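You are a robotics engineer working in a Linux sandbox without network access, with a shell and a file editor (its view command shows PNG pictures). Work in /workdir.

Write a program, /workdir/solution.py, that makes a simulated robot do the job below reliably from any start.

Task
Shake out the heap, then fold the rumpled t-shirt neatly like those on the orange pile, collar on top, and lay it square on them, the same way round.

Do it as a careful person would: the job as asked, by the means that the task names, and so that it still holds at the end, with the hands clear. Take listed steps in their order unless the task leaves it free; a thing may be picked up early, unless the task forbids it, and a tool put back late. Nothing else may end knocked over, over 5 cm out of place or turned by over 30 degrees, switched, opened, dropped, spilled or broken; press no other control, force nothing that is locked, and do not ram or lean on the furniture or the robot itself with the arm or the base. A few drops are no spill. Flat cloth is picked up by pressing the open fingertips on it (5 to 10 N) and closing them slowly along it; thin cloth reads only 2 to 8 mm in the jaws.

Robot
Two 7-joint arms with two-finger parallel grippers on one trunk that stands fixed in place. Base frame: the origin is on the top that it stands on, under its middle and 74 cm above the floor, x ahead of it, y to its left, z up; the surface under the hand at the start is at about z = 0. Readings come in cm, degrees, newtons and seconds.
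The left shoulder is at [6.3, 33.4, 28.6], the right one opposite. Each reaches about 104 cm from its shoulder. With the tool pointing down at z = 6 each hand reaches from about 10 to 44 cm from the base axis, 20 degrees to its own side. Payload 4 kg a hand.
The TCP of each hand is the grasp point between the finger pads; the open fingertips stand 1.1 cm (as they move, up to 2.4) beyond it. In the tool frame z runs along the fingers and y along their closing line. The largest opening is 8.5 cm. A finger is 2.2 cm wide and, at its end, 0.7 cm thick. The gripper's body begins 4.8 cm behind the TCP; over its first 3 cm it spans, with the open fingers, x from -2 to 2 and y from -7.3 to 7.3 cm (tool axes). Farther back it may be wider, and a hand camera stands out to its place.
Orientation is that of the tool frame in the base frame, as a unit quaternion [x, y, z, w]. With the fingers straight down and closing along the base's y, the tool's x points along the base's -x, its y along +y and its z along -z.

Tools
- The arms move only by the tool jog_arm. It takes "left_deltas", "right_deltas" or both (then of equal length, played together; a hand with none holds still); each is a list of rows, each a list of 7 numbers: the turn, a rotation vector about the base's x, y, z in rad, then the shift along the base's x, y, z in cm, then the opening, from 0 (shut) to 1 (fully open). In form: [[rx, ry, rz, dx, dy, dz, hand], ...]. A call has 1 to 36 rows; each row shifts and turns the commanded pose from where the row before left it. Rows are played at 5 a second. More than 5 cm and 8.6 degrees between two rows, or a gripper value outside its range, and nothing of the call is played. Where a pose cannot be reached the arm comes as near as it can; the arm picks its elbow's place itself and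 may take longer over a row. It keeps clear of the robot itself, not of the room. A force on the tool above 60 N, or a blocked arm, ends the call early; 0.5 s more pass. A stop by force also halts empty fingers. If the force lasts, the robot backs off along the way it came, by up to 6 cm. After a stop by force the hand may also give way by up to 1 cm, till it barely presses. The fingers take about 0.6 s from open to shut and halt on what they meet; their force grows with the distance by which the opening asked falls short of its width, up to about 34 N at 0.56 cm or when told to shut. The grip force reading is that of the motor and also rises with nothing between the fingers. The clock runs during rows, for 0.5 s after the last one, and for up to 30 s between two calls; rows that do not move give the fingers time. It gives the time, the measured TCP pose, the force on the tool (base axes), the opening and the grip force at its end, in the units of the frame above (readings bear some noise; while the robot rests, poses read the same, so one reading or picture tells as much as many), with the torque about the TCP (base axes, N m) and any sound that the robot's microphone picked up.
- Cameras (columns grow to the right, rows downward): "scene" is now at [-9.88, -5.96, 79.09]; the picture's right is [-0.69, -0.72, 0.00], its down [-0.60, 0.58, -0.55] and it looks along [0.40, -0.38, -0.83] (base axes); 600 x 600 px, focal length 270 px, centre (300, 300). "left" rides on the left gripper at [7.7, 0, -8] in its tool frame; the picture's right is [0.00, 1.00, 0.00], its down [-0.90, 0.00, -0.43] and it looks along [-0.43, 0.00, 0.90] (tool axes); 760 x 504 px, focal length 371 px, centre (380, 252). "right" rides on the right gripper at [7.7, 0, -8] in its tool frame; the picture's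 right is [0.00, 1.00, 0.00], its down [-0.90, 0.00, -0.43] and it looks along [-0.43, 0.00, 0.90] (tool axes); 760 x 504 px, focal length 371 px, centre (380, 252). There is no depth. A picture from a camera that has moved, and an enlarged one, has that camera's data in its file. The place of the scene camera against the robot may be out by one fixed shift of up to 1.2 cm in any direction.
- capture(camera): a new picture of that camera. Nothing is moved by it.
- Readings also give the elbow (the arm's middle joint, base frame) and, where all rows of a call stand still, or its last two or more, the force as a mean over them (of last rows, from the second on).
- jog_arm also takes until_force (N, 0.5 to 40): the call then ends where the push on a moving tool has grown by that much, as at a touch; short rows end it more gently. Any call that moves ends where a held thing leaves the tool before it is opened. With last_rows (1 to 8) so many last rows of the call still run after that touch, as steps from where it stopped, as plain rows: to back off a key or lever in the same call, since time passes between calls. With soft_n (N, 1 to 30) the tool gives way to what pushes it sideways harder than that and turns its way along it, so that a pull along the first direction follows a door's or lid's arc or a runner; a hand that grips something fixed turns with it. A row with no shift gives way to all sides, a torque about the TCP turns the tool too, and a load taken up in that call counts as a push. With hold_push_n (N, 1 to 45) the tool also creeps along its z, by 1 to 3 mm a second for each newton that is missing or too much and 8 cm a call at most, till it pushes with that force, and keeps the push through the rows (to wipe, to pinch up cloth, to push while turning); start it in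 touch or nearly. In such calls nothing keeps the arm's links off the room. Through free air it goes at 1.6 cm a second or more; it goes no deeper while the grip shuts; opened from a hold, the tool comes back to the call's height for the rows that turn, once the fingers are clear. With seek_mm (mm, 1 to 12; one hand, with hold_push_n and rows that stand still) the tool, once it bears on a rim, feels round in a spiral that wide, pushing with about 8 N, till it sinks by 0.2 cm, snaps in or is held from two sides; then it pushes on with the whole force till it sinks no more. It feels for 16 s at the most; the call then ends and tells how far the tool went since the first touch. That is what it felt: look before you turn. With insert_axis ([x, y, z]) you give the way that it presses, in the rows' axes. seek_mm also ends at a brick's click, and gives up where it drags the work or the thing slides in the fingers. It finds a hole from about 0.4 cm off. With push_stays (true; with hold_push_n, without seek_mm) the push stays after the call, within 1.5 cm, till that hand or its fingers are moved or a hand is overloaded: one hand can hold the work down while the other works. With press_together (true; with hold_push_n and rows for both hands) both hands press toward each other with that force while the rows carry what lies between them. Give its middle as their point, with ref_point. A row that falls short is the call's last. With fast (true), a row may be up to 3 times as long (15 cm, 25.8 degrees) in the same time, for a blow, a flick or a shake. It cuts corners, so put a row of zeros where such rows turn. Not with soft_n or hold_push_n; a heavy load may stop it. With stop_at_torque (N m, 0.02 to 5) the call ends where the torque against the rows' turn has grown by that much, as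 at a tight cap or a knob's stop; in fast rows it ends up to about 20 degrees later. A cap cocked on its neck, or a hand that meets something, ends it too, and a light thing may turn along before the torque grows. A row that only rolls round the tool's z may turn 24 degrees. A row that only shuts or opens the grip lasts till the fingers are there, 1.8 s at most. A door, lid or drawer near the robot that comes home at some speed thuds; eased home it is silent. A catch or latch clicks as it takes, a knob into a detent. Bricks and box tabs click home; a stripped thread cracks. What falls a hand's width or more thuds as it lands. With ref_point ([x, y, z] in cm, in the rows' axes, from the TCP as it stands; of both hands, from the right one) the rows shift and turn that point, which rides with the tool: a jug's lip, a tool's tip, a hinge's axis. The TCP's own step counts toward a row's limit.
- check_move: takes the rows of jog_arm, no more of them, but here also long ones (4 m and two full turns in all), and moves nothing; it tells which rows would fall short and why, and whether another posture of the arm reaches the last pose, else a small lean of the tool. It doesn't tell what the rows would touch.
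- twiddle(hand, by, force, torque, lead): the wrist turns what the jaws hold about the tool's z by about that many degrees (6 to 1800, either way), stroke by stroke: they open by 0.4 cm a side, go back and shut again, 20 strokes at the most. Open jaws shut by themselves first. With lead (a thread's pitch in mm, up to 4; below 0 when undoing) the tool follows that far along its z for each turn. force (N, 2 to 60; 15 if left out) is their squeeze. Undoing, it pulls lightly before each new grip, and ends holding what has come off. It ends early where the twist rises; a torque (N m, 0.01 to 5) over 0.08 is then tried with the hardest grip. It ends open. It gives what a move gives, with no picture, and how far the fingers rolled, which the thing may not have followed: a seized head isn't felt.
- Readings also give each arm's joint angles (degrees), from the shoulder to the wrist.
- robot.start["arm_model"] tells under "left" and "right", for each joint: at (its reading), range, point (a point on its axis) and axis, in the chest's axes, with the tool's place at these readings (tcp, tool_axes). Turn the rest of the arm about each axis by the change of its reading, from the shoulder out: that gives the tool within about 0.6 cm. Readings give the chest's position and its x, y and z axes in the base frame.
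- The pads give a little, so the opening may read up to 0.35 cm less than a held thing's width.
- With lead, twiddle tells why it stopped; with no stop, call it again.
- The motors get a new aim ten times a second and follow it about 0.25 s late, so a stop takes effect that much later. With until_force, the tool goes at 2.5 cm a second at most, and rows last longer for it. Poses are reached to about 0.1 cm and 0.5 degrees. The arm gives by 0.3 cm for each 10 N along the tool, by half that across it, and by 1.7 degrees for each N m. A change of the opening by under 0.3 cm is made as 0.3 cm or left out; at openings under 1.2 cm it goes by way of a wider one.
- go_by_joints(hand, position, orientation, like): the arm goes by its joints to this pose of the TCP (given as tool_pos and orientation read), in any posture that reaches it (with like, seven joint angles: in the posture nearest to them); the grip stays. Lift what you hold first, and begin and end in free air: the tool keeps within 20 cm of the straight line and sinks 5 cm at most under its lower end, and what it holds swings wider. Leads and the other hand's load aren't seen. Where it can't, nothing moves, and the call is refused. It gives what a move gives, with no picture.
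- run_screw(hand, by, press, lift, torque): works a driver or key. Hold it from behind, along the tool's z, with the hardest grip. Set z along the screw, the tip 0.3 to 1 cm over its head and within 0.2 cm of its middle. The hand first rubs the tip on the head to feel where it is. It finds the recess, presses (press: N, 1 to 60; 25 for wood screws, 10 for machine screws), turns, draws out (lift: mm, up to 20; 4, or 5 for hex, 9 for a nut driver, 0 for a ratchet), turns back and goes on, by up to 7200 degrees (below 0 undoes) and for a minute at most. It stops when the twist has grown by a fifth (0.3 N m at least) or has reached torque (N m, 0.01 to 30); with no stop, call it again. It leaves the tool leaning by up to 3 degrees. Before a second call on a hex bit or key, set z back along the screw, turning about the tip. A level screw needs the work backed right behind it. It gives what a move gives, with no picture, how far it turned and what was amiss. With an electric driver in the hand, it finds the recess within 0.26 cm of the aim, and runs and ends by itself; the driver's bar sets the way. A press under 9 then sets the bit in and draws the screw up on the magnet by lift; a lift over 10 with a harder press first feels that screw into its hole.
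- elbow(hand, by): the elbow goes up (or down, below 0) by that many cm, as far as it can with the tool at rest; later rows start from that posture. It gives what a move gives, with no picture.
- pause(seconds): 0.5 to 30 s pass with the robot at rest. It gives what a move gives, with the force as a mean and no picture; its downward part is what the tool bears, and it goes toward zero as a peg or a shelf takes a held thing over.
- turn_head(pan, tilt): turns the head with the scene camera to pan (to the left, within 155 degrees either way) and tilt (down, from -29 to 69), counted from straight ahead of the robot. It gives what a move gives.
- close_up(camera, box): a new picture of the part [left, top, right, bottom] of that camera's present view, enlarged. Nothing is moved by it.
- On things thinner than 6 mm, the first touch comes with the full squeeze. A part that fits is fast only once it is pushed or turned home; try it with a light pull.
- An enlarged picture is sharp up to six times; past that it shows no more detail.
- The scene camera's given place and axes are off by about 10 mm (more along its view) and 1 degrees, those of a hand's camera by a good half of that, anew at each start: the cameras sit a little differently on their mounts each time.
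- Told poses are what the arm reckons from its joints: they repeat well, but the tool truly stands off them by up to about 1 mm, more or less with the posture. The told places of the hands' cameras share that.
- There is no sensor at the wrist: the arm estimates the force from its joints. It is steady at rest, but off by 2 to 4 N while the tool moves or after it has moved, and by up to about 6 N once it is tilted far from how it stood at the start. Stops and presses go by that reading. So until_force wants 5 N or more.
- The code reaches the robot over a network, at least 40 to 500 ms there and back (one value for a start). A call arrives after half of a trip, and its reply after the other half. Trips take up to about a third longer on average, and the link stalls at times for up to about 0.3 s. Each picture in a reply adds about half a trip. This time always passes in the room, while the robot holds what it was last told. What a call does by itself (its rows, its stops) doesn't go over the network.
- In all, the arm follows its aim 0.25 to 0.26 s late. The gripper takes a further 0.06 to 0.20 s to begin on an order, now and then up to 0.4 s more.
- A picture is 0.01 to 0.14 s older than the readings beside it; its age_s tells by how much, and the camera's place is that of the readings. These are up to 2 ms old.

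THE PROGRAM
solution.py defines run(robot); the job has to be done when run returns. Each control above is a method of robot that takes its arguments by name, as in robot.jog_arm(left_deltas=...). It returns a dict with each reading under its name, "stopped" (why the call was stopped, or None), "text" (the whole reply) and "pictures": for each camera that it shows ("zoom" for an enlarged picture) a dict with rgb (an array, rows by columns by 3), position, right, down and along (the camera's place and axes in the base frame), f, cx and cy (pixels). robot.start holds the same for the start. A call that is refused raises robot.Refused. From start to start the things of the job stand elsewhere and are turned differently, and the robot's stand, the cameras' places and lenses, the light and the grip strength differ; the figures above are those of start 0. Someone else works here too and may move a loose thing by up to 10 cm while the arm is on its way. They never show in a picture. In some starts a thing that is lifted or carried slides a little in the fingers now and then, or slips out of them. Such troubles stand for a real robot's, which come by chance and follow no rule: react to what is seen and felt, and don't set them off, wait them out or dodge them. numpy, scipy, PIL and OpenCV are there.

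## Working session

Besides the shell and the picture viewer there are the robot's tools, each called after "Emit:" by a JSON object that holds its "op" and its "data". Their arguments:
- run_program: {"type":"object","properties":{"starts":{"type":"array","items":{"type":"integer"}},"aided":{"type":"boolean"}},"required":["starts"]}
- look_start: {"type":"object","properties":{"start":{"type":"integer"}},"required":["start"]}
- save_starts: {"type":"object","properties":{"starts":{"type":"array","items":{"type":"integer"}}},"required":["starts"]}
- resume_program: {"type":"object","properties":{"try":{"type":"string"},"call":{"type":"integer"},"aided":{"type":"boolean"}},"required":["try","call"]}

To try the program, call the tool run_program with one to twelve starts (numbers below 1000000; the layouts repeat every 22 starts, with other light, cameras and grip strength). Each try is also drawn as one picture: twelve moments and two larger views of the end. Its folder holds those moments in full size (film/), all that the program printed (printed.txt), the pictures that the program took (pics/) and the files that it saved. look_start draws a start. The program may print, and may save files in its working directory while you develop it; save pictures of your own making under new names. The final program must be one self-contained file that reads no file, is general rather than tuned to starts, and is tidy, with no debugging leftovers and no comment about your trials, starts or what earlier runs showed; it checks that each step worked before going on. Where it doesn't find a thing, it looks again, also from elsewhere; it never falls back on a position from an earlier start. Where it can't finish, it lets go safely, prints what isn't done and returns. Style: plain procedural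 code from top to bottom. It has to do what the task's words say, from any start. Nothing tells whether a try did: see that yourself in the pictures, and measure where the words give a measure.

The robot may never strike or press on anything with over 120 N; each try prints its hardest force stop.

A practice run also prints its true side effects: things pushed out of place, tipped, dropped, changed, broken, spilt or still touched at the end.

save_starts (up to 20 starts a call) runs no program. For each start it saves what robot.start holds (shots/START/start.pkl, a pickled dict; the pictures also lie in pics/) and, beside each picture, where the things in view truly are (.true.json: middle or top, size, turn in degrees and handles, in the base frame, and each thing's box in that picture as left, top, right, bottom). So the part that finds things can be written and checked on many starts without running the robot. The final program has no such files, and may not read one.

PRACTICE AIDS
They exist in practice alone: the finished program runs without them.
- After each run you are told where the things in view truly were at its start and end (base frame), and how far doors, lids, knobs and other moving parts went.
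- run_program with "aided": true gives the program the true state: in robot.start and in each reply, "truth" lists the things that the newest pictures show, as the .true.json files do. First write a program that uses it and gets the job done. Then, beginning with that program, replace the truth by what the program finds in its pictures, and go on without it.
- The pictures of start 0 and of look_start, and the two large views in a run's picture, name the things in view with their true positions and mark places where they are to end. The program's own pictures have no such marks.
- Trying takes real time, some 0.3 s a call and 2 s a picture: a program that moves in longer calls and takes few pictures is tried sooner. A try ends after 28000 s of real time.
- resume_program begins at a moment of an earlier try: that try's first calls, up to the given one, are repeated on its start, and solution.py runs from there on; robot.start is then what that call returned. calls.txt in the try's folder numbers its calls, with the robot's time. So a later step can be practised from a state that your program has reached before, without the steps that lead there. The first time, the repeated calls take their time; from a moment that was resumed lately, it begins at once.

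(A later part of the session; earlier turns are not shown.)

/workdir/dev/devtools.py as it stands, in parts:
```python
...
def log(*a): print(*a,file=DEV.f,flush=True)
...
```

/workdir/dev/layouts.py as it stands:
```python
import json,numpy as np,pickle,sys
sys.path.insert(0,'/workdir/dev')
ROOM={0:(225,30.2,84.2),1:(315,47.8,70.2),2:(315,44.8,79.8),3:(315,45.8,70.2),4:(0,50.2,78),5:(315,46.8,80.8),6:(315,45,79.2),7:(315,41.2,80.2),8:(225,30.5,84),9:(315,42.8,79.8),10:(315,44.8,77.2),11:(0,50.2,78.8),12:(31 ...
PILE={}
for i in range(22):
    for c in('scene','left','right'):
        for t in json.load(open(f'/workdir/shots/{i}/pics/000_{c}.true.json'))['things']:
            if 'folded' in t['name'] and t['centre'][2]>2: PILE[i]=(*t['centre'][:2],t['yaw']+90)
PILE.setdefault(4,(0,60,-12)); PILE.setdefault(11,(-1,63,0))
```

```bash
cd /workdir; cat dev/sum.py dev/m.py dev/t_dry.py | head -220; ls runs | tail -14; python3 dev/m.py 016 8 240 sheet
```

```text
import sys,re,glob
run=sys.argv[1]
def r1(l): return re.sub(r'(\.\d)\d+',r'\1',re.sub(' +',' ',l.replace('np.float64','').replace('(','').replace(')','').replace("'",'')))
for d in ([f'/workdir/runs/{run}_start{s}' for s in sys.argv[2:]] or sorted(glob.glob(f'/workdir/runs/{run}_start*'))):
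    out=[]; n=0; last=''
    for l in open(d+'/log.txt'):
        l=l.rstrip(); m=re.match(r'\[(\d+) (\w+)',l)
        if m:
            n=m.group(1)
            if 'left the tool' in l: out.append(f'{n}:SLIP')
            elif re.search(r'stopped|out of reach|blocked',l) and m.group(2)!='elbow': out.append(f'{n}:'+re.search(r'(stopped|out of reach|blocked).{0,30}',l).group(0))
            w=re.search(r'wall=\d+/(\d+)',l); wall=w.group(1) if w else wall
        elif l.startswith('PINCH'): out.append('P'+l[6:].replace(' ','').replace('0.','.'))
        elif l.startswith('  File'): out.append(l.split()[-1])
        elif l.startswith('  stretch'):
            if out[-1].startswith('st'): out.pop()
            out.append('st'+'/'.join(l.split()[1:]))
        elif l.startswith('sheet'): out.append(f'{n}:sheet '+l.split()[1])
        elif l.startswith('take side'): out.append('take '+r1(l.split()[-1]))
        elif l.startswith('first fold'): out.append(f'{n}:Z '+' '.join(l.split()[2:5]))
        elif l.startswith('second fold'): out.append(f'{n}:B '+l.split()[3])
        elif l.startswith('FAILED'):
            t=f'F {l[7:30]}@'+r1(l.split('[')[-1].split(',')[-3 if l.count(',')>2 else 0])
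            if t!=last: out.append(f'{n}:'+t)
            last=t; continue
        elif l.startswith(('stack','!')): out.append(f'{n}:'+r1(l))
    print(d.split('start')[-1],f'({wall}s)',' '.join(out))
# m.py RUN cols width pattern[,pattern] [starts]: montage of debug pictures
import sys,glob,re; sys.path.insert(0,'/workdir/dev'); from mont import mont
run,cols,w,pat=sys.argv[1:5]; fs=[]
for d in ([f'/workdir/runs/{run}_start{s}' for s in sys.argv[5:]] or sorted(glob.glob(f'/workdir/runs/{run}_start*'))):
    fs+=[f for f in sorted(glob.glob(d+'/dbg_*.png')) if f.split('_')[-1][:-4] in pat.split(',')]
mont(fs,'/workdir/view/m.png',int(cols),int(w),[f.split('start')[-1].replace('/dbg_',' ')[:-4] for f in fs]); print(len(fs))
import os,sys; sys.path.insert(0,'/workdir/dev')
exec(open('/workdir/solution.py').read().replace("open('log.txt','a')","open('/dev/null','a')")); exec(open('/workdir/dev/fakebot.py').read())
from layouts import *
import json,time
V=os.environ.get('V')
def short(a):
    k=a[0]
    return f'spread {a[4]:.0f}' if k=='spread' else f'take {a[2]:.0f}' if k=='take side' else f'Z{a[1]}{a[2][0]} {a[3]} {a[4].round()} {a[-1]}' if k=='first fold' else f'B {a[2]}' if k=='second fold' else ' '.join(map(str,a))
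def low():
    if b.low[0]<0.3: print('LOW',b.low[0],b.low[1],b.low[2][:3],end=' | ')
    if b.short: print('SHORT',b.short,end=' | ')
    b.low=(9,None); b.short=0
snap=dbg=save_state=lambda *a,**k:None
def take_tip(hand,expected):
    travel({hand:viewing_poses(hand,at(expected,0),38,{})[0]}); way=angle(expected-fingertips(OTHER[hand])[:2])
    pinch(plan_strokes({hand: at([expected] * 3, [0, 15, 30])}, way, 30)[1],way)
def watch(middle,size,z): stand_back(at(middle,z),0.4*size)
take_picture=scene_picture=measure_pile=lambda *a:None
plan_view=lambda *a:SimpleNamespace(pic=None)
W=SimpleNamespace()
_tfc=take_far_corner
def take_far_corner(view,hand):
    if W.n>5: raise SystemError('no side')
    return _tfc(view,hand)
def shirt_view(v):
    low(); W.n+=1
    if W.n>14: raise SystemError('loop')
    xy=square(known.shirt,90); poly=placed(W.poly,W.frame)
    m=cv2.fillPoly(np.zeros(xy.shape[:2],np.uint8),[np.round((poly-xy[0,0])/PIXEL).astype(np.int32)],1)>0
    return SimpleNamespace(xy=xy,shirt=m,seen=m|True,rim=xy[m&(signed_distance(~m)<1.5*PIXEL)])
def log(*a):
    k=a[0]
    if k=='FAILED':
        W.n+=1; W.fails+=1
        if W.fails>int(os.environ.get('F',1)): print(*a); raise SystemError('failed')
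    if k=='trail frame': W.frame=a[1]; W.poly=np.array([[-1,0],[4,-6],[38,-7],[42,0],[38,7],[4,6]]); W.sheet=False
    if k=='spread': W.sheet=True; W.frame,W.side=a[2],a[3]; W.hem=SIGNS[spread_places()[0][3]]*(1 if MODE<2 else -1); W.poly=SHEET*[W.hem,W.side]
    if k=='first fold': W.frame=a[4]; W.poly=ONCE_FOLDED*[a[1],1]; W.held=a[8]
    if k=='second fold': W.poly=STRIP
    if k=='! halve': W.poly=np.array([[10.6,22.5],[10.6,46.5],[-10.6,46.5],[-10.6,22.5]])-[0,23*(a[1]=='S')]
    if k in('places','places spread'):
        if V: print(*a)
    elif k in('! halve','! move','! again failed') or not str(k).startswith(('[','  ','stretch','trail','!','PINCH','FRAME','shirt area')): print(short(a),end=' | ')
def free_sides(view):
    if W.sheet: yield placed(SHEET_GRIPS*[W.hem,W.side],W.frame),W.frame[2]+angle(np.array([31*W.hem,18*W.side]))
def find_face(pic,z): return 1,known.pile
def on_pile(): return np.array([-12,-10.5]),np.array([12,10.5])
def facing_side(h,s): return -W.held
def check_stack(): low(); print('DONE',end=' ')
def survey():
    known.room=np.array(ROOM[i%22],float); known.pile=np.array(PILE[i],float); known.pile_size=np.array([23,21.]); known.pile_top=4.1
    known.scene={k:np.array(v) for k,v in b.start['pictures']['scene'].items()}
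    if i==4: known.pile=np.array([0.1,54.8,-22])
    if abs(wrap(known.pile[2]-known.room[0]))>90: known.pile[2]+=180
    return []
def find_pile_and_heap(p):
    travel({h:viewing_poses(h,at([35,15*SIGNS[h]],0),42,{})[0] for h in HANDS[:1]})
    W.frame=np.r_[[np.array(t['centre'][:2]) for t in json.load(open(f'/workdir/shots/{i}/pics/000_scene.true.json'))['things'] if 'club' in t['name']][0],0]
    W.poly=10*unit(np.arange(0,360,30)); return W.frame[:2]
def disk(name):
    f0=globals()[name].__wrapped__
    def f(*a):
        p=f'/tmp/cache/{i}_{name}_{"_".join(map(str,a))}.pkl'
        if not os.path.exists(p): pickle.dump(f0(*a),open(p,'wb'))
        return pickle.load(open(p,'rb'))
    globals()[name]=f
os.makedirs('/tmp/cache',exist_ok=True)
_travel=travel
def travel(*o):
    try: _travel(*o)
    except Failed:
        pickle.dump(({k:v for k,v in vars(known).items() if k!='robot'},o),open(f'/tmp/stuck{i}.pkl','wb')); raise
for n in('first_fold_places','spread_places'): disk(n)
_pc=plan_carry
def plan_carry(starts,ends,outward=None,slack=15,turn=None):
    c,p=_pc(starts,ends,outward,slack,turn)
    if c>float(os.environ.get('C',1e9)):
        print('\n  carry',round(c),[f.name for f in _tb.extract_stack()][-5:-1])
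        for h in p:
            r=clearance(h,p[h],other_shape(h,p)); r0=clearance(h,p[h])
            for q,a,a0 in zip(p[h],r,r0): print('     ',h,q.round()[:6],round(a,1),round(a0,1))
    return c,p
for a in sys.argv[1:]:
    i,MODE=map(int,a.split('.')); W.n=W.fails=0; W.sheet=False; W.held=1 if MODE%2==0 else -1
    for f in list(globals().values()):
        if hasattr(f,'cache_clear'): f.cache_clear()
    CHAIN=VARIANT.get(i,'T'); b=Bot(i); t=time.time(); print(a,end=': ')
    try: _run(b)
    except Exception: print('    EXC',_tb.format_exc().strip().split('\n')[-1],[(f.name,f.lineno) for f in _tb.extract_tb(sys.exc_info()[2])][-3:])
    print('cpu',round(time.time()-t,1),'sim',b.r['time'],'resets',b.resets,flush=True)
015_start8
015_start9
016_start22
016_start23
016_start24
016_start25
016_start27
016_start29
016_start30
016_start31
016_start36
016_start39
016_start40
016_start42
30
```

View /workdir/start0/pics/000_scene.png

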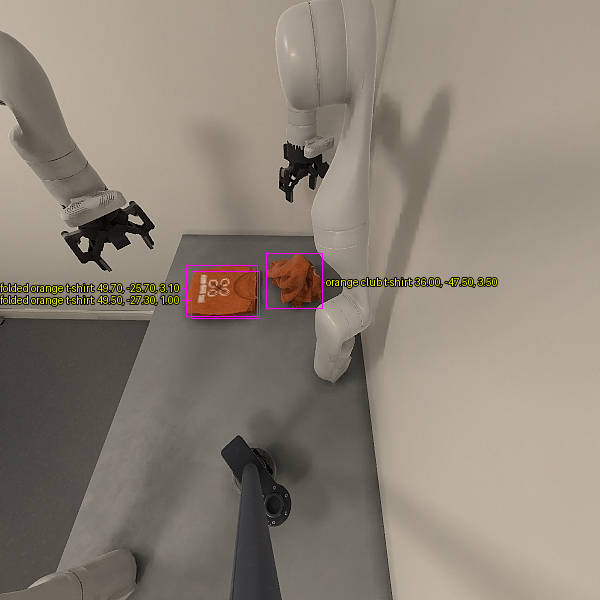

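View /workdir/view/m.png

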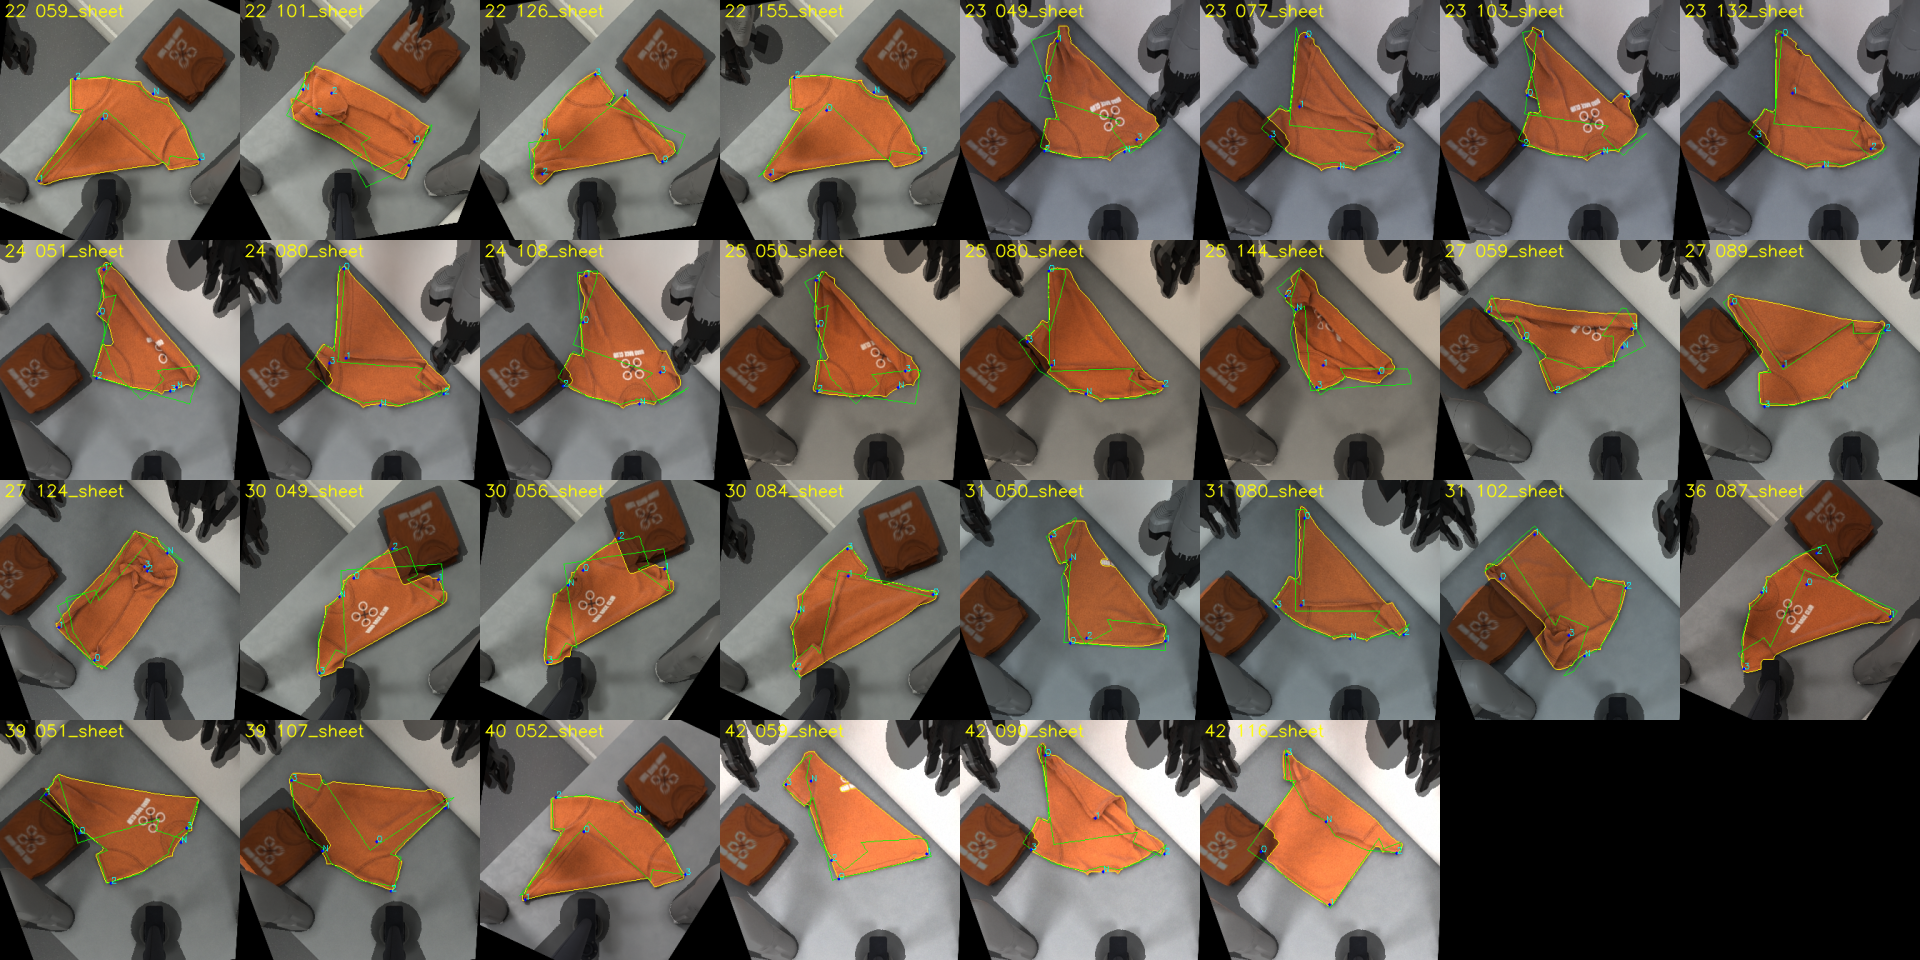

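```bash
cd /workdir; python3 dev/sum.py 016; cat dev/layouts.py | head -40; cat dev/t_pl.py
```

```text
22 (4503s) 0:! chain S1T P[.24] P[.08] P[.27] st57.0/2.1 59:sheet 0.82 take 26.2 P[.27,.24] st43.1/3.9 75:Z -1 right 70 84:! open [-0.8 0. ] -1.0 [18.7 4.5] [28. 37.5] 84:B 7 P[.32,.32] 92:! strip [22.1 20.8] out [ 11.2 -11.2] len 47.3 shoulders [46.3 45.6] 94:! pile 1.0 [0. 0.] 0.0 94:! mode S 94:! halve S 12 P[.57,.19] 98:SLIP 98:F the shirt slipped from @ stack 101:sheet 1.75 take inf P[.32] P[.59] st49.3/3.0 126:sheet 1.67 take inf P[.24] P[.65] st54.6/2.7 155:sheet 0.91 take 25.1 P[.24,.24] st42.8/6.6 168:Z -1 right 70 177:! open [-0.3 -0. ] -0.0 [17.8 3.4] [27.5 34. ] 177:B 6 P[.32,.27] 184:! strip [23.2 20.3] out [ 11.8 -11.4] len 47.4 shoulders [45.6 45.6] 186:! pile 1.0 [0. 0.] 0.0 186:! mode S 186:! halve S 19 P[.24,.59] 193:! packet [23.6 24.7] [23.6 23. ] 193:! move 21 P[.68,.73] 205:! done 0.9 [-1. 0.4] 3.0 205:! again 1 [-11.9 -11.4] [11.8 12.7] 205:! move 1 P[.81] 217:! done 0.6 [-0.8 -0.2] -1.0 217:! again T [-8.8 -8.4] [12.3 9.7] 217:stack 20 P[.73,.81] 229:! done 0.7 [0.5 0.3] 4.0
23 (3156s) 0:! chain T1T P[.4] P[.4] st46.9/2.7 49:sheet 1.74 take inf P[.32] P[.4] st50.8/2.7 77:sheet 1.12 take inf P[.36] P[.49] st49.4/4.0 103:sheet 1.9 take inf P[.32] P[.36] st52.0/2.7 132:sheet 0.62 take inf 132:! out of wall time
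24 (2872s) 0:! chain TT1 P[.16] P[.41] st54.0/6.4 51:sheet 2.2 take inf P[.32] P[.24] st57.1/5.8 80:sheet 0.52 take inf P[.24] P[.49] st49.0/4.2 108:sheet 1.2 take inf 108:! out of wall time
25 (3172s) 0:! chain T1T P[.56] P[.64] st49.0/5.1 50:sheet 2.06 take inf P[.24] P[.56] st54.4/4.4 80:sheet 0.73 take inf P[.24] 95:F the shirt's tip was not@ hang_by_side P[.0] 118:F the fingers shut on not@ take_far_corner P[.28] P[.52] st45.3/3.7 144:sheet 2.69 take inf 144:! out of wall time
27 (2895s) 0:! chain TTT P[.0] 31:F the fingers shut on not@ take_far_corner P[.35] P[.35] st51.9/4.4 59:sheet 2.35 take inf P[.29] P[.29] st54.5/3.5 89:sheet 0.69 take 20.5 P[.24,.33] st42.6/7.3 102:Z 1 left 68 111:! open [-1.1 -0. ] 2.0 [14.9 5. ] [25.5 38. ] 111:B 62 P[.29,.2] 118:! strip [23.6 20. ] out [ 11.8 -12.1] len 47.3 shoulders [44.6 46. ] 120:! pile 1.0 [0. 0.] 0.0 120:! mode T 120:stack 99 122:F an arm would come too n@ pinch 124:sheet 1.47 take inf 124:! out of wall time
29 (3136s) 0:! chain T1T P[.57] P[.36] st49.2/3.2 P[.24] P[.69] st51.9/1.9 75:SLIP 75:F the shirt slipped from @ spread P[.51] P[.33] P[.33] st49.3/3.0 124:! out of wall time
30 (3279s) 0:! chain T2T P[.23] P[.57] st51.7/3.2 49:sheet 1.18 take inf P[.0] 54:F the fingers shut on not@ take_far_corner 56:sheet 1.29 take inf P[.23] P[.23] st57.1/1.5 84:sheet 0.72 take 23.9 P[.23,.23] st42.9/3.6 96:Z 1 right 86 105:! open [-0.1 -0. ] 2.0 [14.6 2.5] [28.1 34.4] 105:B 7 P[.36,.21] 112:! strip [22.4 21. ] out [ 11.3 -11.6] len 46.0 shoulders [43.9 44.4] 114:! pile 1.0 [0. 0.] 0.0 114:! mode T 114:stack 16 P[.21,.32] 128:! done 0.5 [-0. -1.5] 8.0 128:! again 2 [-11. -11.9] [15.1 12.7] 128:! move 7 P[.36,.0] 133:! again failed the fingers shut on nothing 134:! again 2 [-10.3 -11.2] [15.9 13.4] 134:! move 7 P[.23,.0] 139:!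 again failed the fingers shut on nothing 142:! done 0.5 [ 0.7 -1.9] 6.0 142:! again T [ -9.5 -11.7] [16.7 14.1] 142:stack 18 P[.4,.36] 154:! done 0.4 [-10.1 7.8] -18.0
31 (4028s) 0:! chain TT1 P[.43] P[.4] st51.7/3.5 50:sheet 1.49 take inf P[.36] P[.43] st55.7/3.1 80:sheet 1.17 take 30.1 P[.4,.29] st40.5/3.8 91:Z 1 left 101 100:F the first fold has no s@ retried 102:sheet 1.22 take 10.1 P[.32,.32] st43.2/3.3 114:Z -1 left 80 123:! open [-0.5 0. ] -1.0 [18.2 1.8] [28.3 34.5] 123:B 12 P[.36,.4] 131:! strip [21.3 19.5] out [ 10.6 -10.7] len 46.5 shoulders [45.3 45.6] 133:! pile 1.0 [-0.3 0.2] 0.0 133:! mode T 133:stack 52 P[.43,.36] 149:! done 0.9 [4.4 3.3] -2.0 149:! again T [-7.4 -8.4] [13.9 11.6] 149:stack 24 P[3.89,.6] 154:SLIP 154:! again failed the shirt slipped from the fingers 156:! again T [ -6.6 -11.9] [15.1 12.5] 156:stack 24 P[.4,.24] 169:! done 0.4 [-9.9 12.3] -3.0 169:! again 1 [ -9.9 -17.3] [ 8.7 12.9] 169:! move 3 171:stopped in row 2 (left hand): the for P[.89] 181:! done 0.4 [-5.8 12. ] -30.0
36 (3028s) 0:! chain T2T P[.29] 36:out of reach, approached as far as the arm 37:out of reach, approached as far as the arm P[3.04] 38:F the shirt slipped from @ spread P[.29] P[.32] st57.0/2.9 87:sheet 0.98 take inf P[.23] P[.23] st51.8/2.6 115:! out of wall time
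39 (4224s) 0:! chain TTT P[.15] P[.33] st51.9/4.5 51:sheet 0.67 take inf P[.33] P[.52] st48.9/5.7 P[.3] P[.33] st57.1/4.5 107:sheet 0.74 take 116.6 P[.52,.44] st40.5/4.1 121:Z -1 right 190 132:! open [1.8 0. ] -1.0 [14.5 1.3] [26.2 34. ] 132:B 17 P[.18,.33] 140:! strip [23.2 22.3] out [ 12.2 -12.1] len 46.1 shoulders [36.3 45. ] 142:! pile 1.0 [-2.9 -2.4] 2.0 142:! mode T 142:stack 73 145:out of reach, approached as far as the arm P[.33,.41] 158:! done 0.8 [ 0.3 -2.8] 0.0 158:! again T [ -7.8 -12. ] [13.7 10.5] 158:stack 30 P[.63,.18] 171:! done 0.4 [-13.4 -0.3] 28.0 171:! again T [ -8.6 -10.6] [ 9.7 13.1] 171:stack 78 P[.41,.3] 184:! done 0.4 [ 0.3 13.1] -30.0
40 (3035s) 0:! chain V2T P[.32] P[.49] st57.1/1.5 52:sheet 0.73 take 24.2 P[.49,.27] st40.6/3.1 67:Z -1 right 75 78:! open [-0.3 0. ] -1.0 [15.9 2.4] [27.2 32.4] 78:B 6 P[.24,.27] 86:! strip [23.1 22. ] out [ 12.8 -11.8] len 46.0 shoulders [43.9 43.8] 88:! pile 1.0 [0. 0.] 0.0 88:! mode V 88:! halve V 55 P[.41,.27] 97:! packet [22.5 25.3] [23.9 23. ] 97:! move 13 P[.76,.73] 110:! done 0.7 [-1.4 1.1] 8.0 110:! again 2 [-13.3 -10.3] [ 7.9 12.8] 110:! move 7 P[.59,.35] 122:! done 0.9 [ 1.8 -0.9] 3.0 122:! again T [-10.2 -14. ] [12.3 11.7] 122:stack 21 P[.43,.59] 134:! done 0.9 [ 3.3 -0.1] 2.0
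42 (3876s) 0:! chain T1T P[.0] 28:F the fingers shut on not@ take_far_corner P[.25] P[.4] st55.6/3.4 59:sheet 1.15 take inf P[.25] P[.28] st57.1/2.3 90:sheet 1.07 take inf P[.25] P[.25] st51.8/4.7 116:sheet 0.51 take 18.0 P[.53,.65] st40.2/6.1 127:Z -1 left 87 136:! open [-1.2 0. ] -5.0 [15.2 1.9] [22.2 36. ] 136:B 8 P[.4,.25] 146:! strip [23.5 19.9] out [ 12.3 -11.5] len 44.3 shoulders [43.4 41. ] 148:! pile 1.0 [0. 0.] 0.0 148:! mode T 148:stack 39 P[.53,.68] 164:! done 0.5 [2. 0.] 0.0 164:! again 1 [-10. -11.] [12.8 13.3] 164:! move 0 P[.75] 176:! done 0.6 [ 0.5 -0.2] 3.0 176:! again T [-10.9 -7.5] [13.3 11.2] 176:stack 46 P[.28,.35] 190:! done 0.6 [-1.7 -3.4] -3.0
import json,numpy as np,pickle,sys
sys.path.insert(0,'/workdir/dev')
ROOM={0:(225,30.2,84.2),1:(315,47.8,70.2),2:(315,44.8,79.8),3:(315,45.8,70.2),4:(0,50.2,78),5:(315,46.8,80.8),6:(315,45,79.2),7:(315,41.2,80.2),8:(225,30.5,84),9:(315,42.8,79.8),10:(315,44.8,77.2),11:(0,50.2,78.8),12:(315,45.8,70.2),13:(315,44.8,79.8),14:(225,30.2,84.2),15:(315,44.2,78.8),16:(315,44.8,79.8),17:(315,45.2,75.2),18:(225,30,84.2),19:(315,45.2,79.8),20:(315,45,80.2),21:(315,45.2,79.2)}
PILE={}
for i in range(22):
    for c in('scene','left','right'):
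        for t in json.load(open(f'/workdir/shots/{i}/pics/000_{c}.true.json'))['things']:
            if 'folded' in t['name'] and t['centre'][2]>2: PILE[i]=(*t['centre'][:2],t['yaw']+90)
PILE.setdefault(4,(0,60,-12)); PILE.setdefault(11,(-1,63,0))
# t_pl.py LAYOUTS: table maps with the cached places
exec(open('/workdir/dev/t_map.py').read().split("\nif __name__")[0])
import os
def disk(name):
    f0=globals()[name].__wrapped__
    def f(*a):
        p=f'/tmp/cache/{I}_{name}_{"_".join(map(str,a))}.pkl'
        if not os.path.exists(p): pickle.dump(f0(*a),open(p,'wb'))
        return pickle.load(open(p,'rb'))
    globals()[name]=f
for n in('first_fold_places','spread_places'): disk(n)
ims=[]
for I in map(int,sys.argv[2:]):
    for f in list(globals().values()):
        if hasattr(f,'cache_clear'): f.cache_clear()
    t=time.time(); setup(I); known.pile_size=np.array([23,21.])
    if abs(wrap(known.pile[2]-known.room[0]))>90: known.pile[2]+=180
    im=canvas(); draw(im,placed([[0,0],[12,0]],known.pile),(0,0,0))
    c,f,side,h=spread_places()[0]; draw(im,placed(SHEET*[SIGNS[h],side],f),(0,255,255))
    o={(s,h):laying_options(s,h)[0] for s in(1,-1) for h in HANDS}
    k=min(o,key=lambda k:o[k][0]); draw(im,placed(ONCE_FOLDED*[k[0],1],o[k][1]))
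    print(I,' '.join(f"{s}{h[0]}:{v[0]:.0f}{'' if v[3] else '*'}" for (s,h),v in o.items()),'spread',[(round(c),f.round().tolist(),s,h[0]) for c,f,s,h in spread_places()[:2]],round(time.time()-t))
    ims.append(im)
mont(ims,sys.argv[1],3,520,sys.argv[2:])
```

```bash
cd /workdir; cat > dev/t_wall.py <<'E'
import sys,re,glob,collections
tot=collections.defaultdict(lambda:[0,0,0,0])
for d in sorted(glob.glob(f'/workdir/runs/{sys.argv[1]}_start*')):
    t0=0; w0=0
    for l in open(d+'/log.txt'):
        m=re.match(r'\[(\d+) ([a-z_]+)(\d+) t=([\d.]+) wall=(\d+)/(\d+)',l)
        if m:
            n,name,rows,t,w,W=m.groups(); t=float(t); rows=int(rows); dt=t-t0; gap=int(W)-w0-int(w); t0=t; w0=int(W)
            e=tot[name]; e[0]+=1; e[1]+=dt; e[2]+=int(w); e[3]+=rows*.2+.5*(rows>0)
            e=tot['gap']; e[0]+=1; e[2]+=gap
for k,v in tot.items(): print(k,[round(x) for x in v])
E
python3 dev/t_wall.py 016; grep -E "^\[|PINCH|sheet|fold" runs/016_start22/log.txt | sed -n 1,130p | cut -c1-60 | awk '{printf "%s | ", $0} NR%4==0 {print ""}' | sed -E 's/\] [LR]\[[^|]*\|/] |/g' | cut -c1-220; python3 dev/m.py 016 8 220 front,zhang
```

```text
jog_arm [1408, 4008, 38824, 2674]
gap [1490, 0, 1575, 0]
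turn_head [28, 51, 72, 0]
go_by_joints [53, 195, 730, 0]
elbow [1, 3, 3, 0]
[1 jog_arm12 t=4.0 wall=4/9] | [2 capture {'camera': 'left'}] | [3 capture {'camera': 'right'}] | [4 turn_head0 t=5.6 wall=1/13] | 
[5 capture {'camera': 'scene'}] | [6 jog_arm11 t=8.9 wall=3/18] | [7 capture {'camera': 'left'}] | [8 capture {'camera': 'right'}] | 
[9 turn_head0 t=10.6 wall=1/21] | [10 capture {'camera': 'scene'}] | [11 jog_arm5 t=17.2 wall=7/37] | [12 capture {'camera': 'right'}] | 
[13 jog_arm9 t=23.6 wall=7/50] | [14 close_up {'camera': 'scene', 'box': [252, 160, 464, 372] | [15 jog_arm8 t=27.1 wall=4/55] | [16 jog_arm4 t=31.3 wall=63/119] | 
[17 jog_arm2 t=32.9 wall=31/150] | [18 jog_arm3 t=34.2 wall=26/176] | [19 jog_arm13 t=38.5 wall=55/231] | [20 jog_arm4 t=41.1 wall=25/256] | 
[21 jog_arm12 t=44.3 wall=37/293] | [22 jog_arm5 t=45.9 wall=12/305] | [23 jog_arm5 t=48.6 wall=2/308] | [24 close_up {'camera': 'scene', 'box': [165, 202, 400, 437] | 
[25 jog_arm8 t=62.1 wall=13/336] | [26 jog_arm2 t=63.4 wall=5/341] | [27 jog_arm14 t=66.8 wall=40/381] | PINCH [0.24] | 
[28 jog_arm4 t=69.2 wall=31/412] | [29 jog_arm12 t=72.6 wall=43/455] | [30 jog_arm4 t=74.6 wall=28/483] | [31 jog_arm12 t=77.6 wall=43/527] | 
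[32 jog_arm6 t=80.1 wall=25/552] | [33 capture {'camera': 'left'}] | [34 jog_arm5 t=82.2 wall=20/575] | [35 jog_arm2 t=83.4 wall=13/588] | 
[36 jog_arm14 t=86.8 wall=96/684] | PINCH [0.08] | [37 close_up {'camera': 'scene', 'box': [161, 229, 316, 384] | [38 jog_arm5 t=89.0 wall=31/718] | 
[39 jog_arm8 t=91.7 wall=30/749] | [40 capture {'camera': 'left'}] | [41 jog_arm8 t=94.4 wall=30/781] | [42 jog_arm2 t=95.9 wall=18/799] | 
[43 jog_arm14 t=99.3 wall=42/841] | PINCH [0.27] | [44 jog_arm6 t=102.1 wall=37/879] | [45 jog_arm10 t=105.4 wall=39/919] | 
[46 jog_arm1 t=106.5 wall=11/931] | [47 jog_arm1 t=107.3 wall=8/938] | [48 jog_arm1 t=108.1 wall=8/947] | [49 jog_arm1 t=108.9 wall=10/957] | 
[50 jog_arm1 t=109.7 wall=10/967] | [51 jog_arm1 t=110.6 wall=9/976] | [52 jog_arm1 t=111.4 wall=8/985] | [53 jog_arm2 t=112.4 wall=10/995] | 
[54 jog_arm8 t=115.5 wall=34/1029] | [55 close_up {'camera': 'scene', 'box': [97, 103, 335, 341]} | [56 jog_arm16 t=119.6 wall=42/1075] | [57 jog_arm5 t=121.3 wall=19/1094] | 
[58 jog_arm6 t=123.4 wall=3/1097] | [59 close_up {'camera': 'scene', 'box': [140, 203, 377, 440] | sheet 0.82 [310.1   8.2] area 1298.5625 | [60 jog_arm16 t=129.8 wall=7/1108] | 
[61 go_by_joints0 t=131.8 wall=2/1111] | [62 go_by_joints0 t=134.0 wall=3/1114] | [63 jog_arm3 t=135.6 wall=6/1120] | [64 jog_arm14 t=139.1 wall=42/1163] | 
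PINCH [0.27, 0.24] | [65 jog_arm7 t=141.1 wall=38/1201] | [66 jog_arm23 t=146.9 wall=67/1268] | [67 jog_arm1 t=147.9 wall=10/1279] | 
[68 jog_arm1 t=148.7 wall=9/1288] | [69 jog_arm1 t=149.6 wall=9/1297] | [70 jog_arm1 t=150.5 wall=12/1309] | [71 jog_arm4 t=152.6 wall=24/1334] | 
[72 jog_arm4 t=154.1 wall=14/1348] | [73 turn_head0 t=155.5 wall=14/1362] | [74 capture {'camera': 'scene'}] | [75 close_up {'camera': 'scene', 'box': [253, 262, 355, 363] | 
first fold -1 right 70 [ 16.3 -25.7 330. ] span 37.038429903 | [76 jog_arm3 t=157.6 wall=16/1384] | [77 jog_arm12 t=162.0 wall=41/1426] | [78 jog_arm4 t=164.5 wall=20/1446] | 
[79 close_up {'camera': 'scene', 'box': [276, 161, 520, 404] | [80 jog_arm23 t=170.0 wall=86/1535] | [81 jog_arm15 t=173.7 wall=74/1609] | [82 jog_arm5 t=175.5 wall=31/1640] | 
[83 jog_arm7 t=177.8 wall=3/1643] | [84 close_up {'camera': 'scene', 'box': [214, 306, 486, 577] | second fold -1 7 [ 16.8 -23.2 329. ] [[15.361946089940567, 2 | [85 jog_arm23 t=184.1 wall=6/1651] | 
[86 jog_arm2 t=185.5 wall=11/1662] | [87 jog_arm14 t=189.0 wall=77/1739] | PINCH [0.32, 0.32] | [88 jog_arm17 t=193.1 wall=92/1831] | 
[89 jog_arm5 t=195.2 wall=43/1874] | [90 go_by_joints0 t=199.3 wall=7/1881] | [91 jog_arm6 t=201.9 wall=3/1885] | [92 close_up {'camera': 'scene', 'box': [190, 310, 476, 596] | 
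[93 jog_arm5 t=204.8 wall=3/1890] | [94 capture {'camera': 'right'}] | [95 jog_arm11 t=209.3 wall=5/1898] | [96 jog_arm2 t=211.2 wall=29/1927] | 
[97 jog_arm14 t=214.7 wall=74/2001] | PINCH [0.57, 0.19] | [98 jog_arm19 t=216.1 wall=32/2033] | FAILED the shirt slipped from the fingers ['fold_and_stack', | 
[99 jog_arm5 t=217.8 wall=19/2052] | [100 jog_arm5 t=219.7 wall=2/2055] | [101 close_up {'camera': 'scene', 'box': [192, 305, 486, 600 | sheet 1.75 [180.    3.3] area 992.1875 | 
[102 jog_arm11 t=224.5 wall=6/2064] | [103 jog_arm2 t=225.7 wall=8/2072] | [104 jog_arm14 t=229.1 wall=74/2146] | PINCH [0.32] | 
[105 jog_arm4 t=230.8 wall=38/2184] | [106 jog_arm13 t=234.3 wall=65/2249] | [107 jog_arm4 t=236.3 wall=26/2275] | [108 jog_arm12 t=239.4 wall=47/2322] | 
[109 jog_arm5 t=241.6 wall=27/2349] | [110 capture {'camera': 'left'}] | [111 jog_arm5 t=243.6 wall=22/2374] | [112 jog_arm2 t=244.8 wall=10/2384] | 
[113 jog_arm14 t=248.2 wall=41/2425] | PINCH [0.59] | [114 jog_arm6 t=251.3 wall=41/2467] | [115 jog_arm8 t=254.8 wall=35/2503] | 
[116 jog_arm1 t=256.7 wall=16/2519] | [117 jog_arm1 t=257.5 wall=8/2527] | 
18
```

View /workdir/view/m.png

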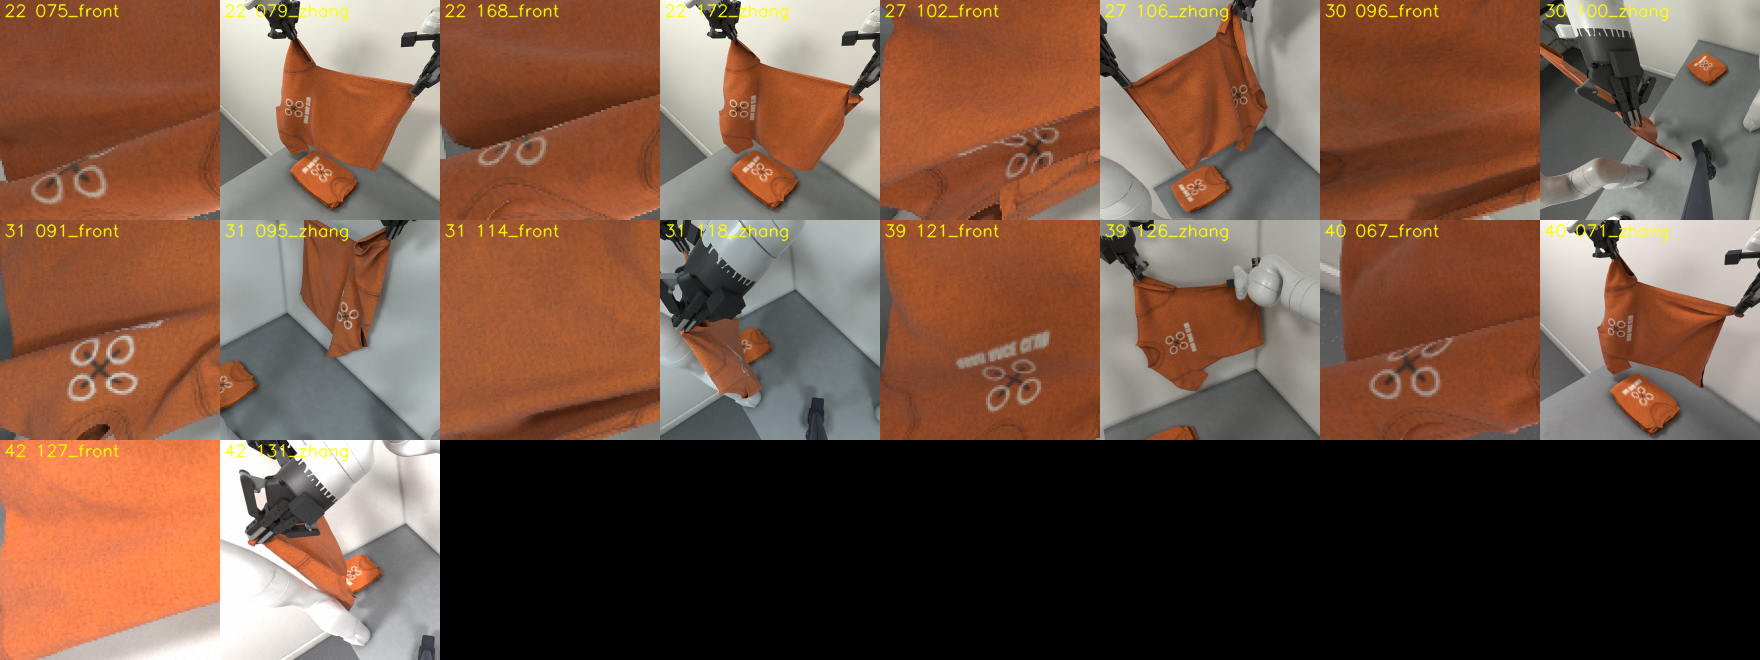

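```bash
cd /workdir; cat dev/t_fr.py; python3 dev/t_fr.py 016 5 6 z; cp view/m.png view/z16.png; python3 dev/t_fr.py 016 8 6 strip; cp view/m.png view/s16.png; python3 dev/t_fr.py 015 5 6 z; cp view/m.png view/z15.png; python3 dev/sum.py 015 | cut -c1-900
```

```text
# t_fr.py RUN cols k name[,name] [starts]: views in their logged frames
exec(open('/workdir/dev/t_z.py').read().split('\nif __name__')[0])
run,cols,k,names=sys.argv[1:5]; ims=[];labs=[]
BOX=dict(z=((-32,-8),(32,54)),drawn=((-32,-8),(32,54)),strip=((-18,-8),(18,54)),packet=((-18,18),(18,54)))
for d in ([f'/workdir/runs/{run}_start{s}' for s in sys.argv[5:]] or sorted(glob.glob(f'/workdir/runs/{run}_start*'))):
    n=0; seen=set()
    for l in open(d+'/log.txt'):
        m=re.match(r'\[(\d+) ',l); n=int(m[1]) if m else n
        m=re.match(r'FRAME (\w+) \[(.*)\]',l)
        if m and m[1] in names.split(',') and (m[1],m[2]) not in seen:
            seen.add((m[1],m[2])); frame=np.array(m[2].split(),float); f=f'{d}/view_{n:03d}_{m[1]}.pkl'
            if not glob.glob(f): continue
            im,px,shirt=shirt_frame_view(f,frame,*BOX.get(m[1],BOX['packet']),int(k))
            for x in(-10.6,10.6): cv2.polylines(im,[px([[x,0],[x,46.5]])],True,(255,255,0),1)
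            if m[1] in('z','drawn'): cv2.polylines(im,[px(OUTLINE)],True,(0,255,0),1)
            if shirt:
                for i,c in enumerate(within(np.array(shirt['own_corners']+[shirt['neck']]),frame)): cv2.circle(im,tuple(px(c).tolist()),3,(0,0,255),-1); cv2.putText(im,'0123N'[i],tuple(px(c).tolist()),0,0.6,(0,255,255),2)
            cv2.putText(im,f"{d.split('start')[-1]} {n} {m[1]}",(3,18),0,0.6,(255,255,0),2); ims.append(im[...,::-1])
H=max(i.shape[0] for i in ims); W=max(i.shape[1] for i in ims); cols=int(cols)
out=np.zeros((-(-len(ims)//cols)*H,cols*W,3),np.uint8)
for j,i in enumerate(ims): out[j//cols*H:j//cols*H+i.shape[0],j%cols*W:j%cols*W+i.shape[1]]=i
cv2.imwrite('/workdir/view/m.png',out); print(out.shape)
(744, 1920, 3)
(372, 1728, 3)
(744, 1920, 3)
0 (3383s) 0:! slant 0.2 P[.36] P[.44] st56.6/5.5 52:sheet 0.63 take inf P[.36] P[.24] st56.8/4.2 82:sheet 0.69 take 14.8 P[.44,.36] st43.0/5.6 96:Z 1 right 115 107:! open [-0.5 -0. ] 0.0 [17. 3.9] [27.5 38.1] 107:B right P[.24,.4] 112:! drawn None 116:! strip [22.1 21.5] out 22.5 hem [-1.5 -1.6 -1.7 -1.9 -2.3 -2.6 -2.9] shoulders [45.1 45.6 45.6 44.8 44.5 44.9 43.7] 116:! halve 18 P[.24,.36] 125:! packet [21.7 23.7] 0.7 [10.8 10.8] 125:stack 14 P[.24,.52] 139:! done
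1 (3288s) 0:! slant 0.1 P[.52] P[.48] st46.3/3.9 49:sheet 2.32 take inf P[.28] P[.28] st54.3/1.9 79:sheet 0.75 take inf P[.41] P[.52] st51.6/3.5 108:sheet 1.15 take inf P[.28] P[.28] st54.2/3.8 138:sheet 0.81 take inf 138:! out of wall time
13 (3321s) 0:! slant 0.2 P[.45] P[.28] st51.5/4.4 52:sheet 2.41 take inf P[.28] P[.39] st43.8/4.1 77:sheet 1.17 take 21.2 P[.2,.36] st38.1/4.2 87:Z 1 left 120 97:! open [ 1. -0.] 4.0 [15.5 7.2] [22.5 43.6] 97:B right P[.28,.25] 102:! drawn array[1.9, 0. ], 10.0 106:! strip [19.6 20.5] out 20.7 hem [ 1.1 0.9 0.8 0.8 -0.7 -0.5 -1. ] shoulders [44.4 43.6 43.4 41.8 40.5 39.8 38.7] 106:! halve 30 109:F no clear way for the ha@ pinch 111:! strip [19.5 20.4] out 20.9 hem [ 1. 1. 0.7 0.9 -0.6 -0.7 -0.9] shoulders [44.3 43.5 43.2 41.9 40.4 39.9 38.6] 111:! halve 32 116:! strip [19.5 20.4] out 20.9 hem [ 1. 1. 0.7 0.9 -0.6 -0.6 -0.9] shoulders [44.3 43.5 43.2 41.9 40.4 39.9 38.6] 116:! halve 32 121:sheet 2.5 take inf 121:! out of wall time
17 (3581s) 0:! slant 0.1 P[.26] P[.49] st51.2/5.4 52:sheet 1.92 take inf P[.26] P[.33] st54.2/2.9 81:sheet 0.77 take 144.0 P[.33,.26] st40.7/3.3 94:Z -1 right 259 103:F the first fold has no s@ retried 105:sheet 1.04 take 21.0 P[.4,.4] st40.7/4.2 118:Z -1 left 118 127:! open [-1.2 0. ] -1.0 [15.2 0.7] [25.4 31.3] 127:B left P[.4,.4] 134:! drawn array[3.6, 0. ], 5.5 139:! strip [18.1 20.1] out 21.7 hem [-2. -1.3 -1.4 -1.4 -1.5 -1.5 -1.5] shoulders [46.3 46.2 45.6 45.3 45.6 46.5 45.9] 139:! halve 51 P[.33,.17] 149:! packet [22.7 24.9] 0.9 [ 9.7 11.7] 149:stack 54 P[.59,.53] 164:! done
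2 (3312s) 0:! slant 0.2 P[.38] P[.35] st48.8/3.5 52:sheet 1.53 take inf P[.45] P[.29] st54.1/2.9 83:sheet 0.55 take inf P[.32] P[.38] st48.7/4.8 111:sheet 1.43 take inf P[.32] P[.29] st54.1/2.7 140:sheet 0.73 take inf 140:! out of wall time
20 (3846s) 0:! slant 0 P[.35] P[.53] st46.2/4.5 51:sheet 1.98 take inf P[.33] P[.28] 64:F an arm would come too n@ follow P[.25] P[.33] st56.7/3.6 114:sheet 0.7 take 13.4 P[.35,.35] st42.9/3.6 126:Z 1 right 100 135:! open [1.4 0. ] 2.0 [17.2 4. ] [25.8 37.9] 135:B right P[.28,.33] 140:! drawn array[0.4, 0. ], 1.5 144:! strip [19.7 20.7] out 21.9 hem [-0.7 -0.5 -0.5 -0.7 -1.3 -2.4 -2.1] shoulders [46.4 47.3 46.1 45. 44.5 44.6 43.3] 144:! halve 22 P[.25,.35] 154:! packet [21.9 25.1] 0.8 [ 9. 11.5] 154:stack 95 157:out of reach, approached as far as the arm P[.25,.47] 172:! done
3 (3005s) 0:! slant 0 P[.55] P[.32] st51.5/2.6 51:sheet 1.89 take inf P[.25] P[.29] st55.5/3.2 82:sheet 0.38 take inf P[.25] P[.44] st53.9/4.4 113:sheet 1.35 take inf 113:! out of wall time
5 (3039s) 0:! slant 0.1 26:F the shirt's tip was not@ hang_by_side P[.2] P[.36] st48.5/5.1 67:sheet 1.73 take inf P[.32] P[.36] st56.7/2.9 97:sheet 0.8 take inf P[.36] P[.28] st54.2/2.0 130:sheet 0.55 take inf 130:! out of wall time
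6 (2968s) 0:! slant 0.2 P[.44] P[.36] st53.9/6.8 52:sheet 1.47 take inf P[.32] P[.4] st56.6/4.6 83:sheet 0.66 take 34.4 P[.4,.36] st42.8/6.2 95:Z 1 right 173 104:! open [ 3.3 -0. ] 5.0 [8.6 6.4] [26.6 33.2] 104:B right P[.32,.65] 109:! drawn array[-8.5, 0.2], -15.0 113:! strip [15.3 20.8] out 21.7 hem [-4.2 -4.1 -5.2 -5.4 -5. -4.1 -2.9] shoulders [40.7 40.1 40. 40.2 40.4 41.1 40.8] 113:! halve 562 113:F no clear way for the ha@ pinch 115:! strip [15.2 20.9] out 21.7 hem [-4.2 -4.1 -5.2 -5.3 -5. -3.9 -2.9] shoulders [40.6 40.2 40. 40.2 40.4 41.1 41. ] 115:! halve 573 117:! strip [15.3 21. ] out 21.6 hem [-4.2 -4.2 -5.2 -5.3 -5. -3.9 -2.9] shoulders [40.6 40.1 40. 40.1 40.4 41.1 41. ] 117:! halve 561 119:sheet 2.27 take inf 119:! out of wall time
7 (3683s) 0:! slant 0 P[.52] P[.24] st54.0/4.0 57:sheet 2.32 take inf P[.28] P[.28] st56.6/3.7 87:sheet 0.56 take 75.0 P[.28,.28] st43.0/7.2 101:Z 1 left 192 107:out of reach, approached as far as the arm 108:out of reach, approached as far as the arm 111:! open [-4.7 0.1] -8.0 [14.8 0.8] [32.3 29.9] 111:B right P[.28,.4] 118:! drawn array[-5.1, 0.2], -8.4 123:! strip [17.3 24.6] out 32.3 hem [-0.5 0.9 2.2 3.1 4.2 5.3 6.4] shoulders [51.1 51.2 51.2 51.2 51.1 51. 50.6] 123:! halve 70 P[.32,.52] 132:! packet [25.7 24.4] 0.8 [10.8 9.2] 132:stack 139 P[.24,.6] 148:! done
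8 (3343s) 0:! slant 0.1 P[.4] P[.64] st48.7/6.1 52:sheet 1.56 take inf P[.24] P[.29] st51.4/2.6 79:sheet 0.78 take 39.3 P[.2,.2] st43.2/2.0 92:Z -1 right 141 101:! open [-2.4 0. ] -2.0 [20.7 3. ] [28.5 36.6] 101:B right P[.48,.35] 106:! drawn array[-3.1, 0.1], -11.3 110:! strip [21. 21.9] out 24.0 hem [3.2 3.5 3.6 3.6 3.2 3.3 3.2] shoulders [50. 51.6 50.8 50.6 51.2 52.3 51.4] 110:! halve 20 P[.73,.33] 119:! packet [23.6 23.4] 0.9 [10. 11.6] 119:stack 11 P[.33,.33] 133:! done
9 (3141s) 0:! slant 0.1 P[.33] P[.35] st54.1/3.3 53:sheet 1.57 take inf P[.2] P[.33] st55.3/3.3 85:sheet 0.53 take inf P[.25] P[.4] st54.1/3.6 114:sheet 0.67 take inf 114:! out of wall time
```

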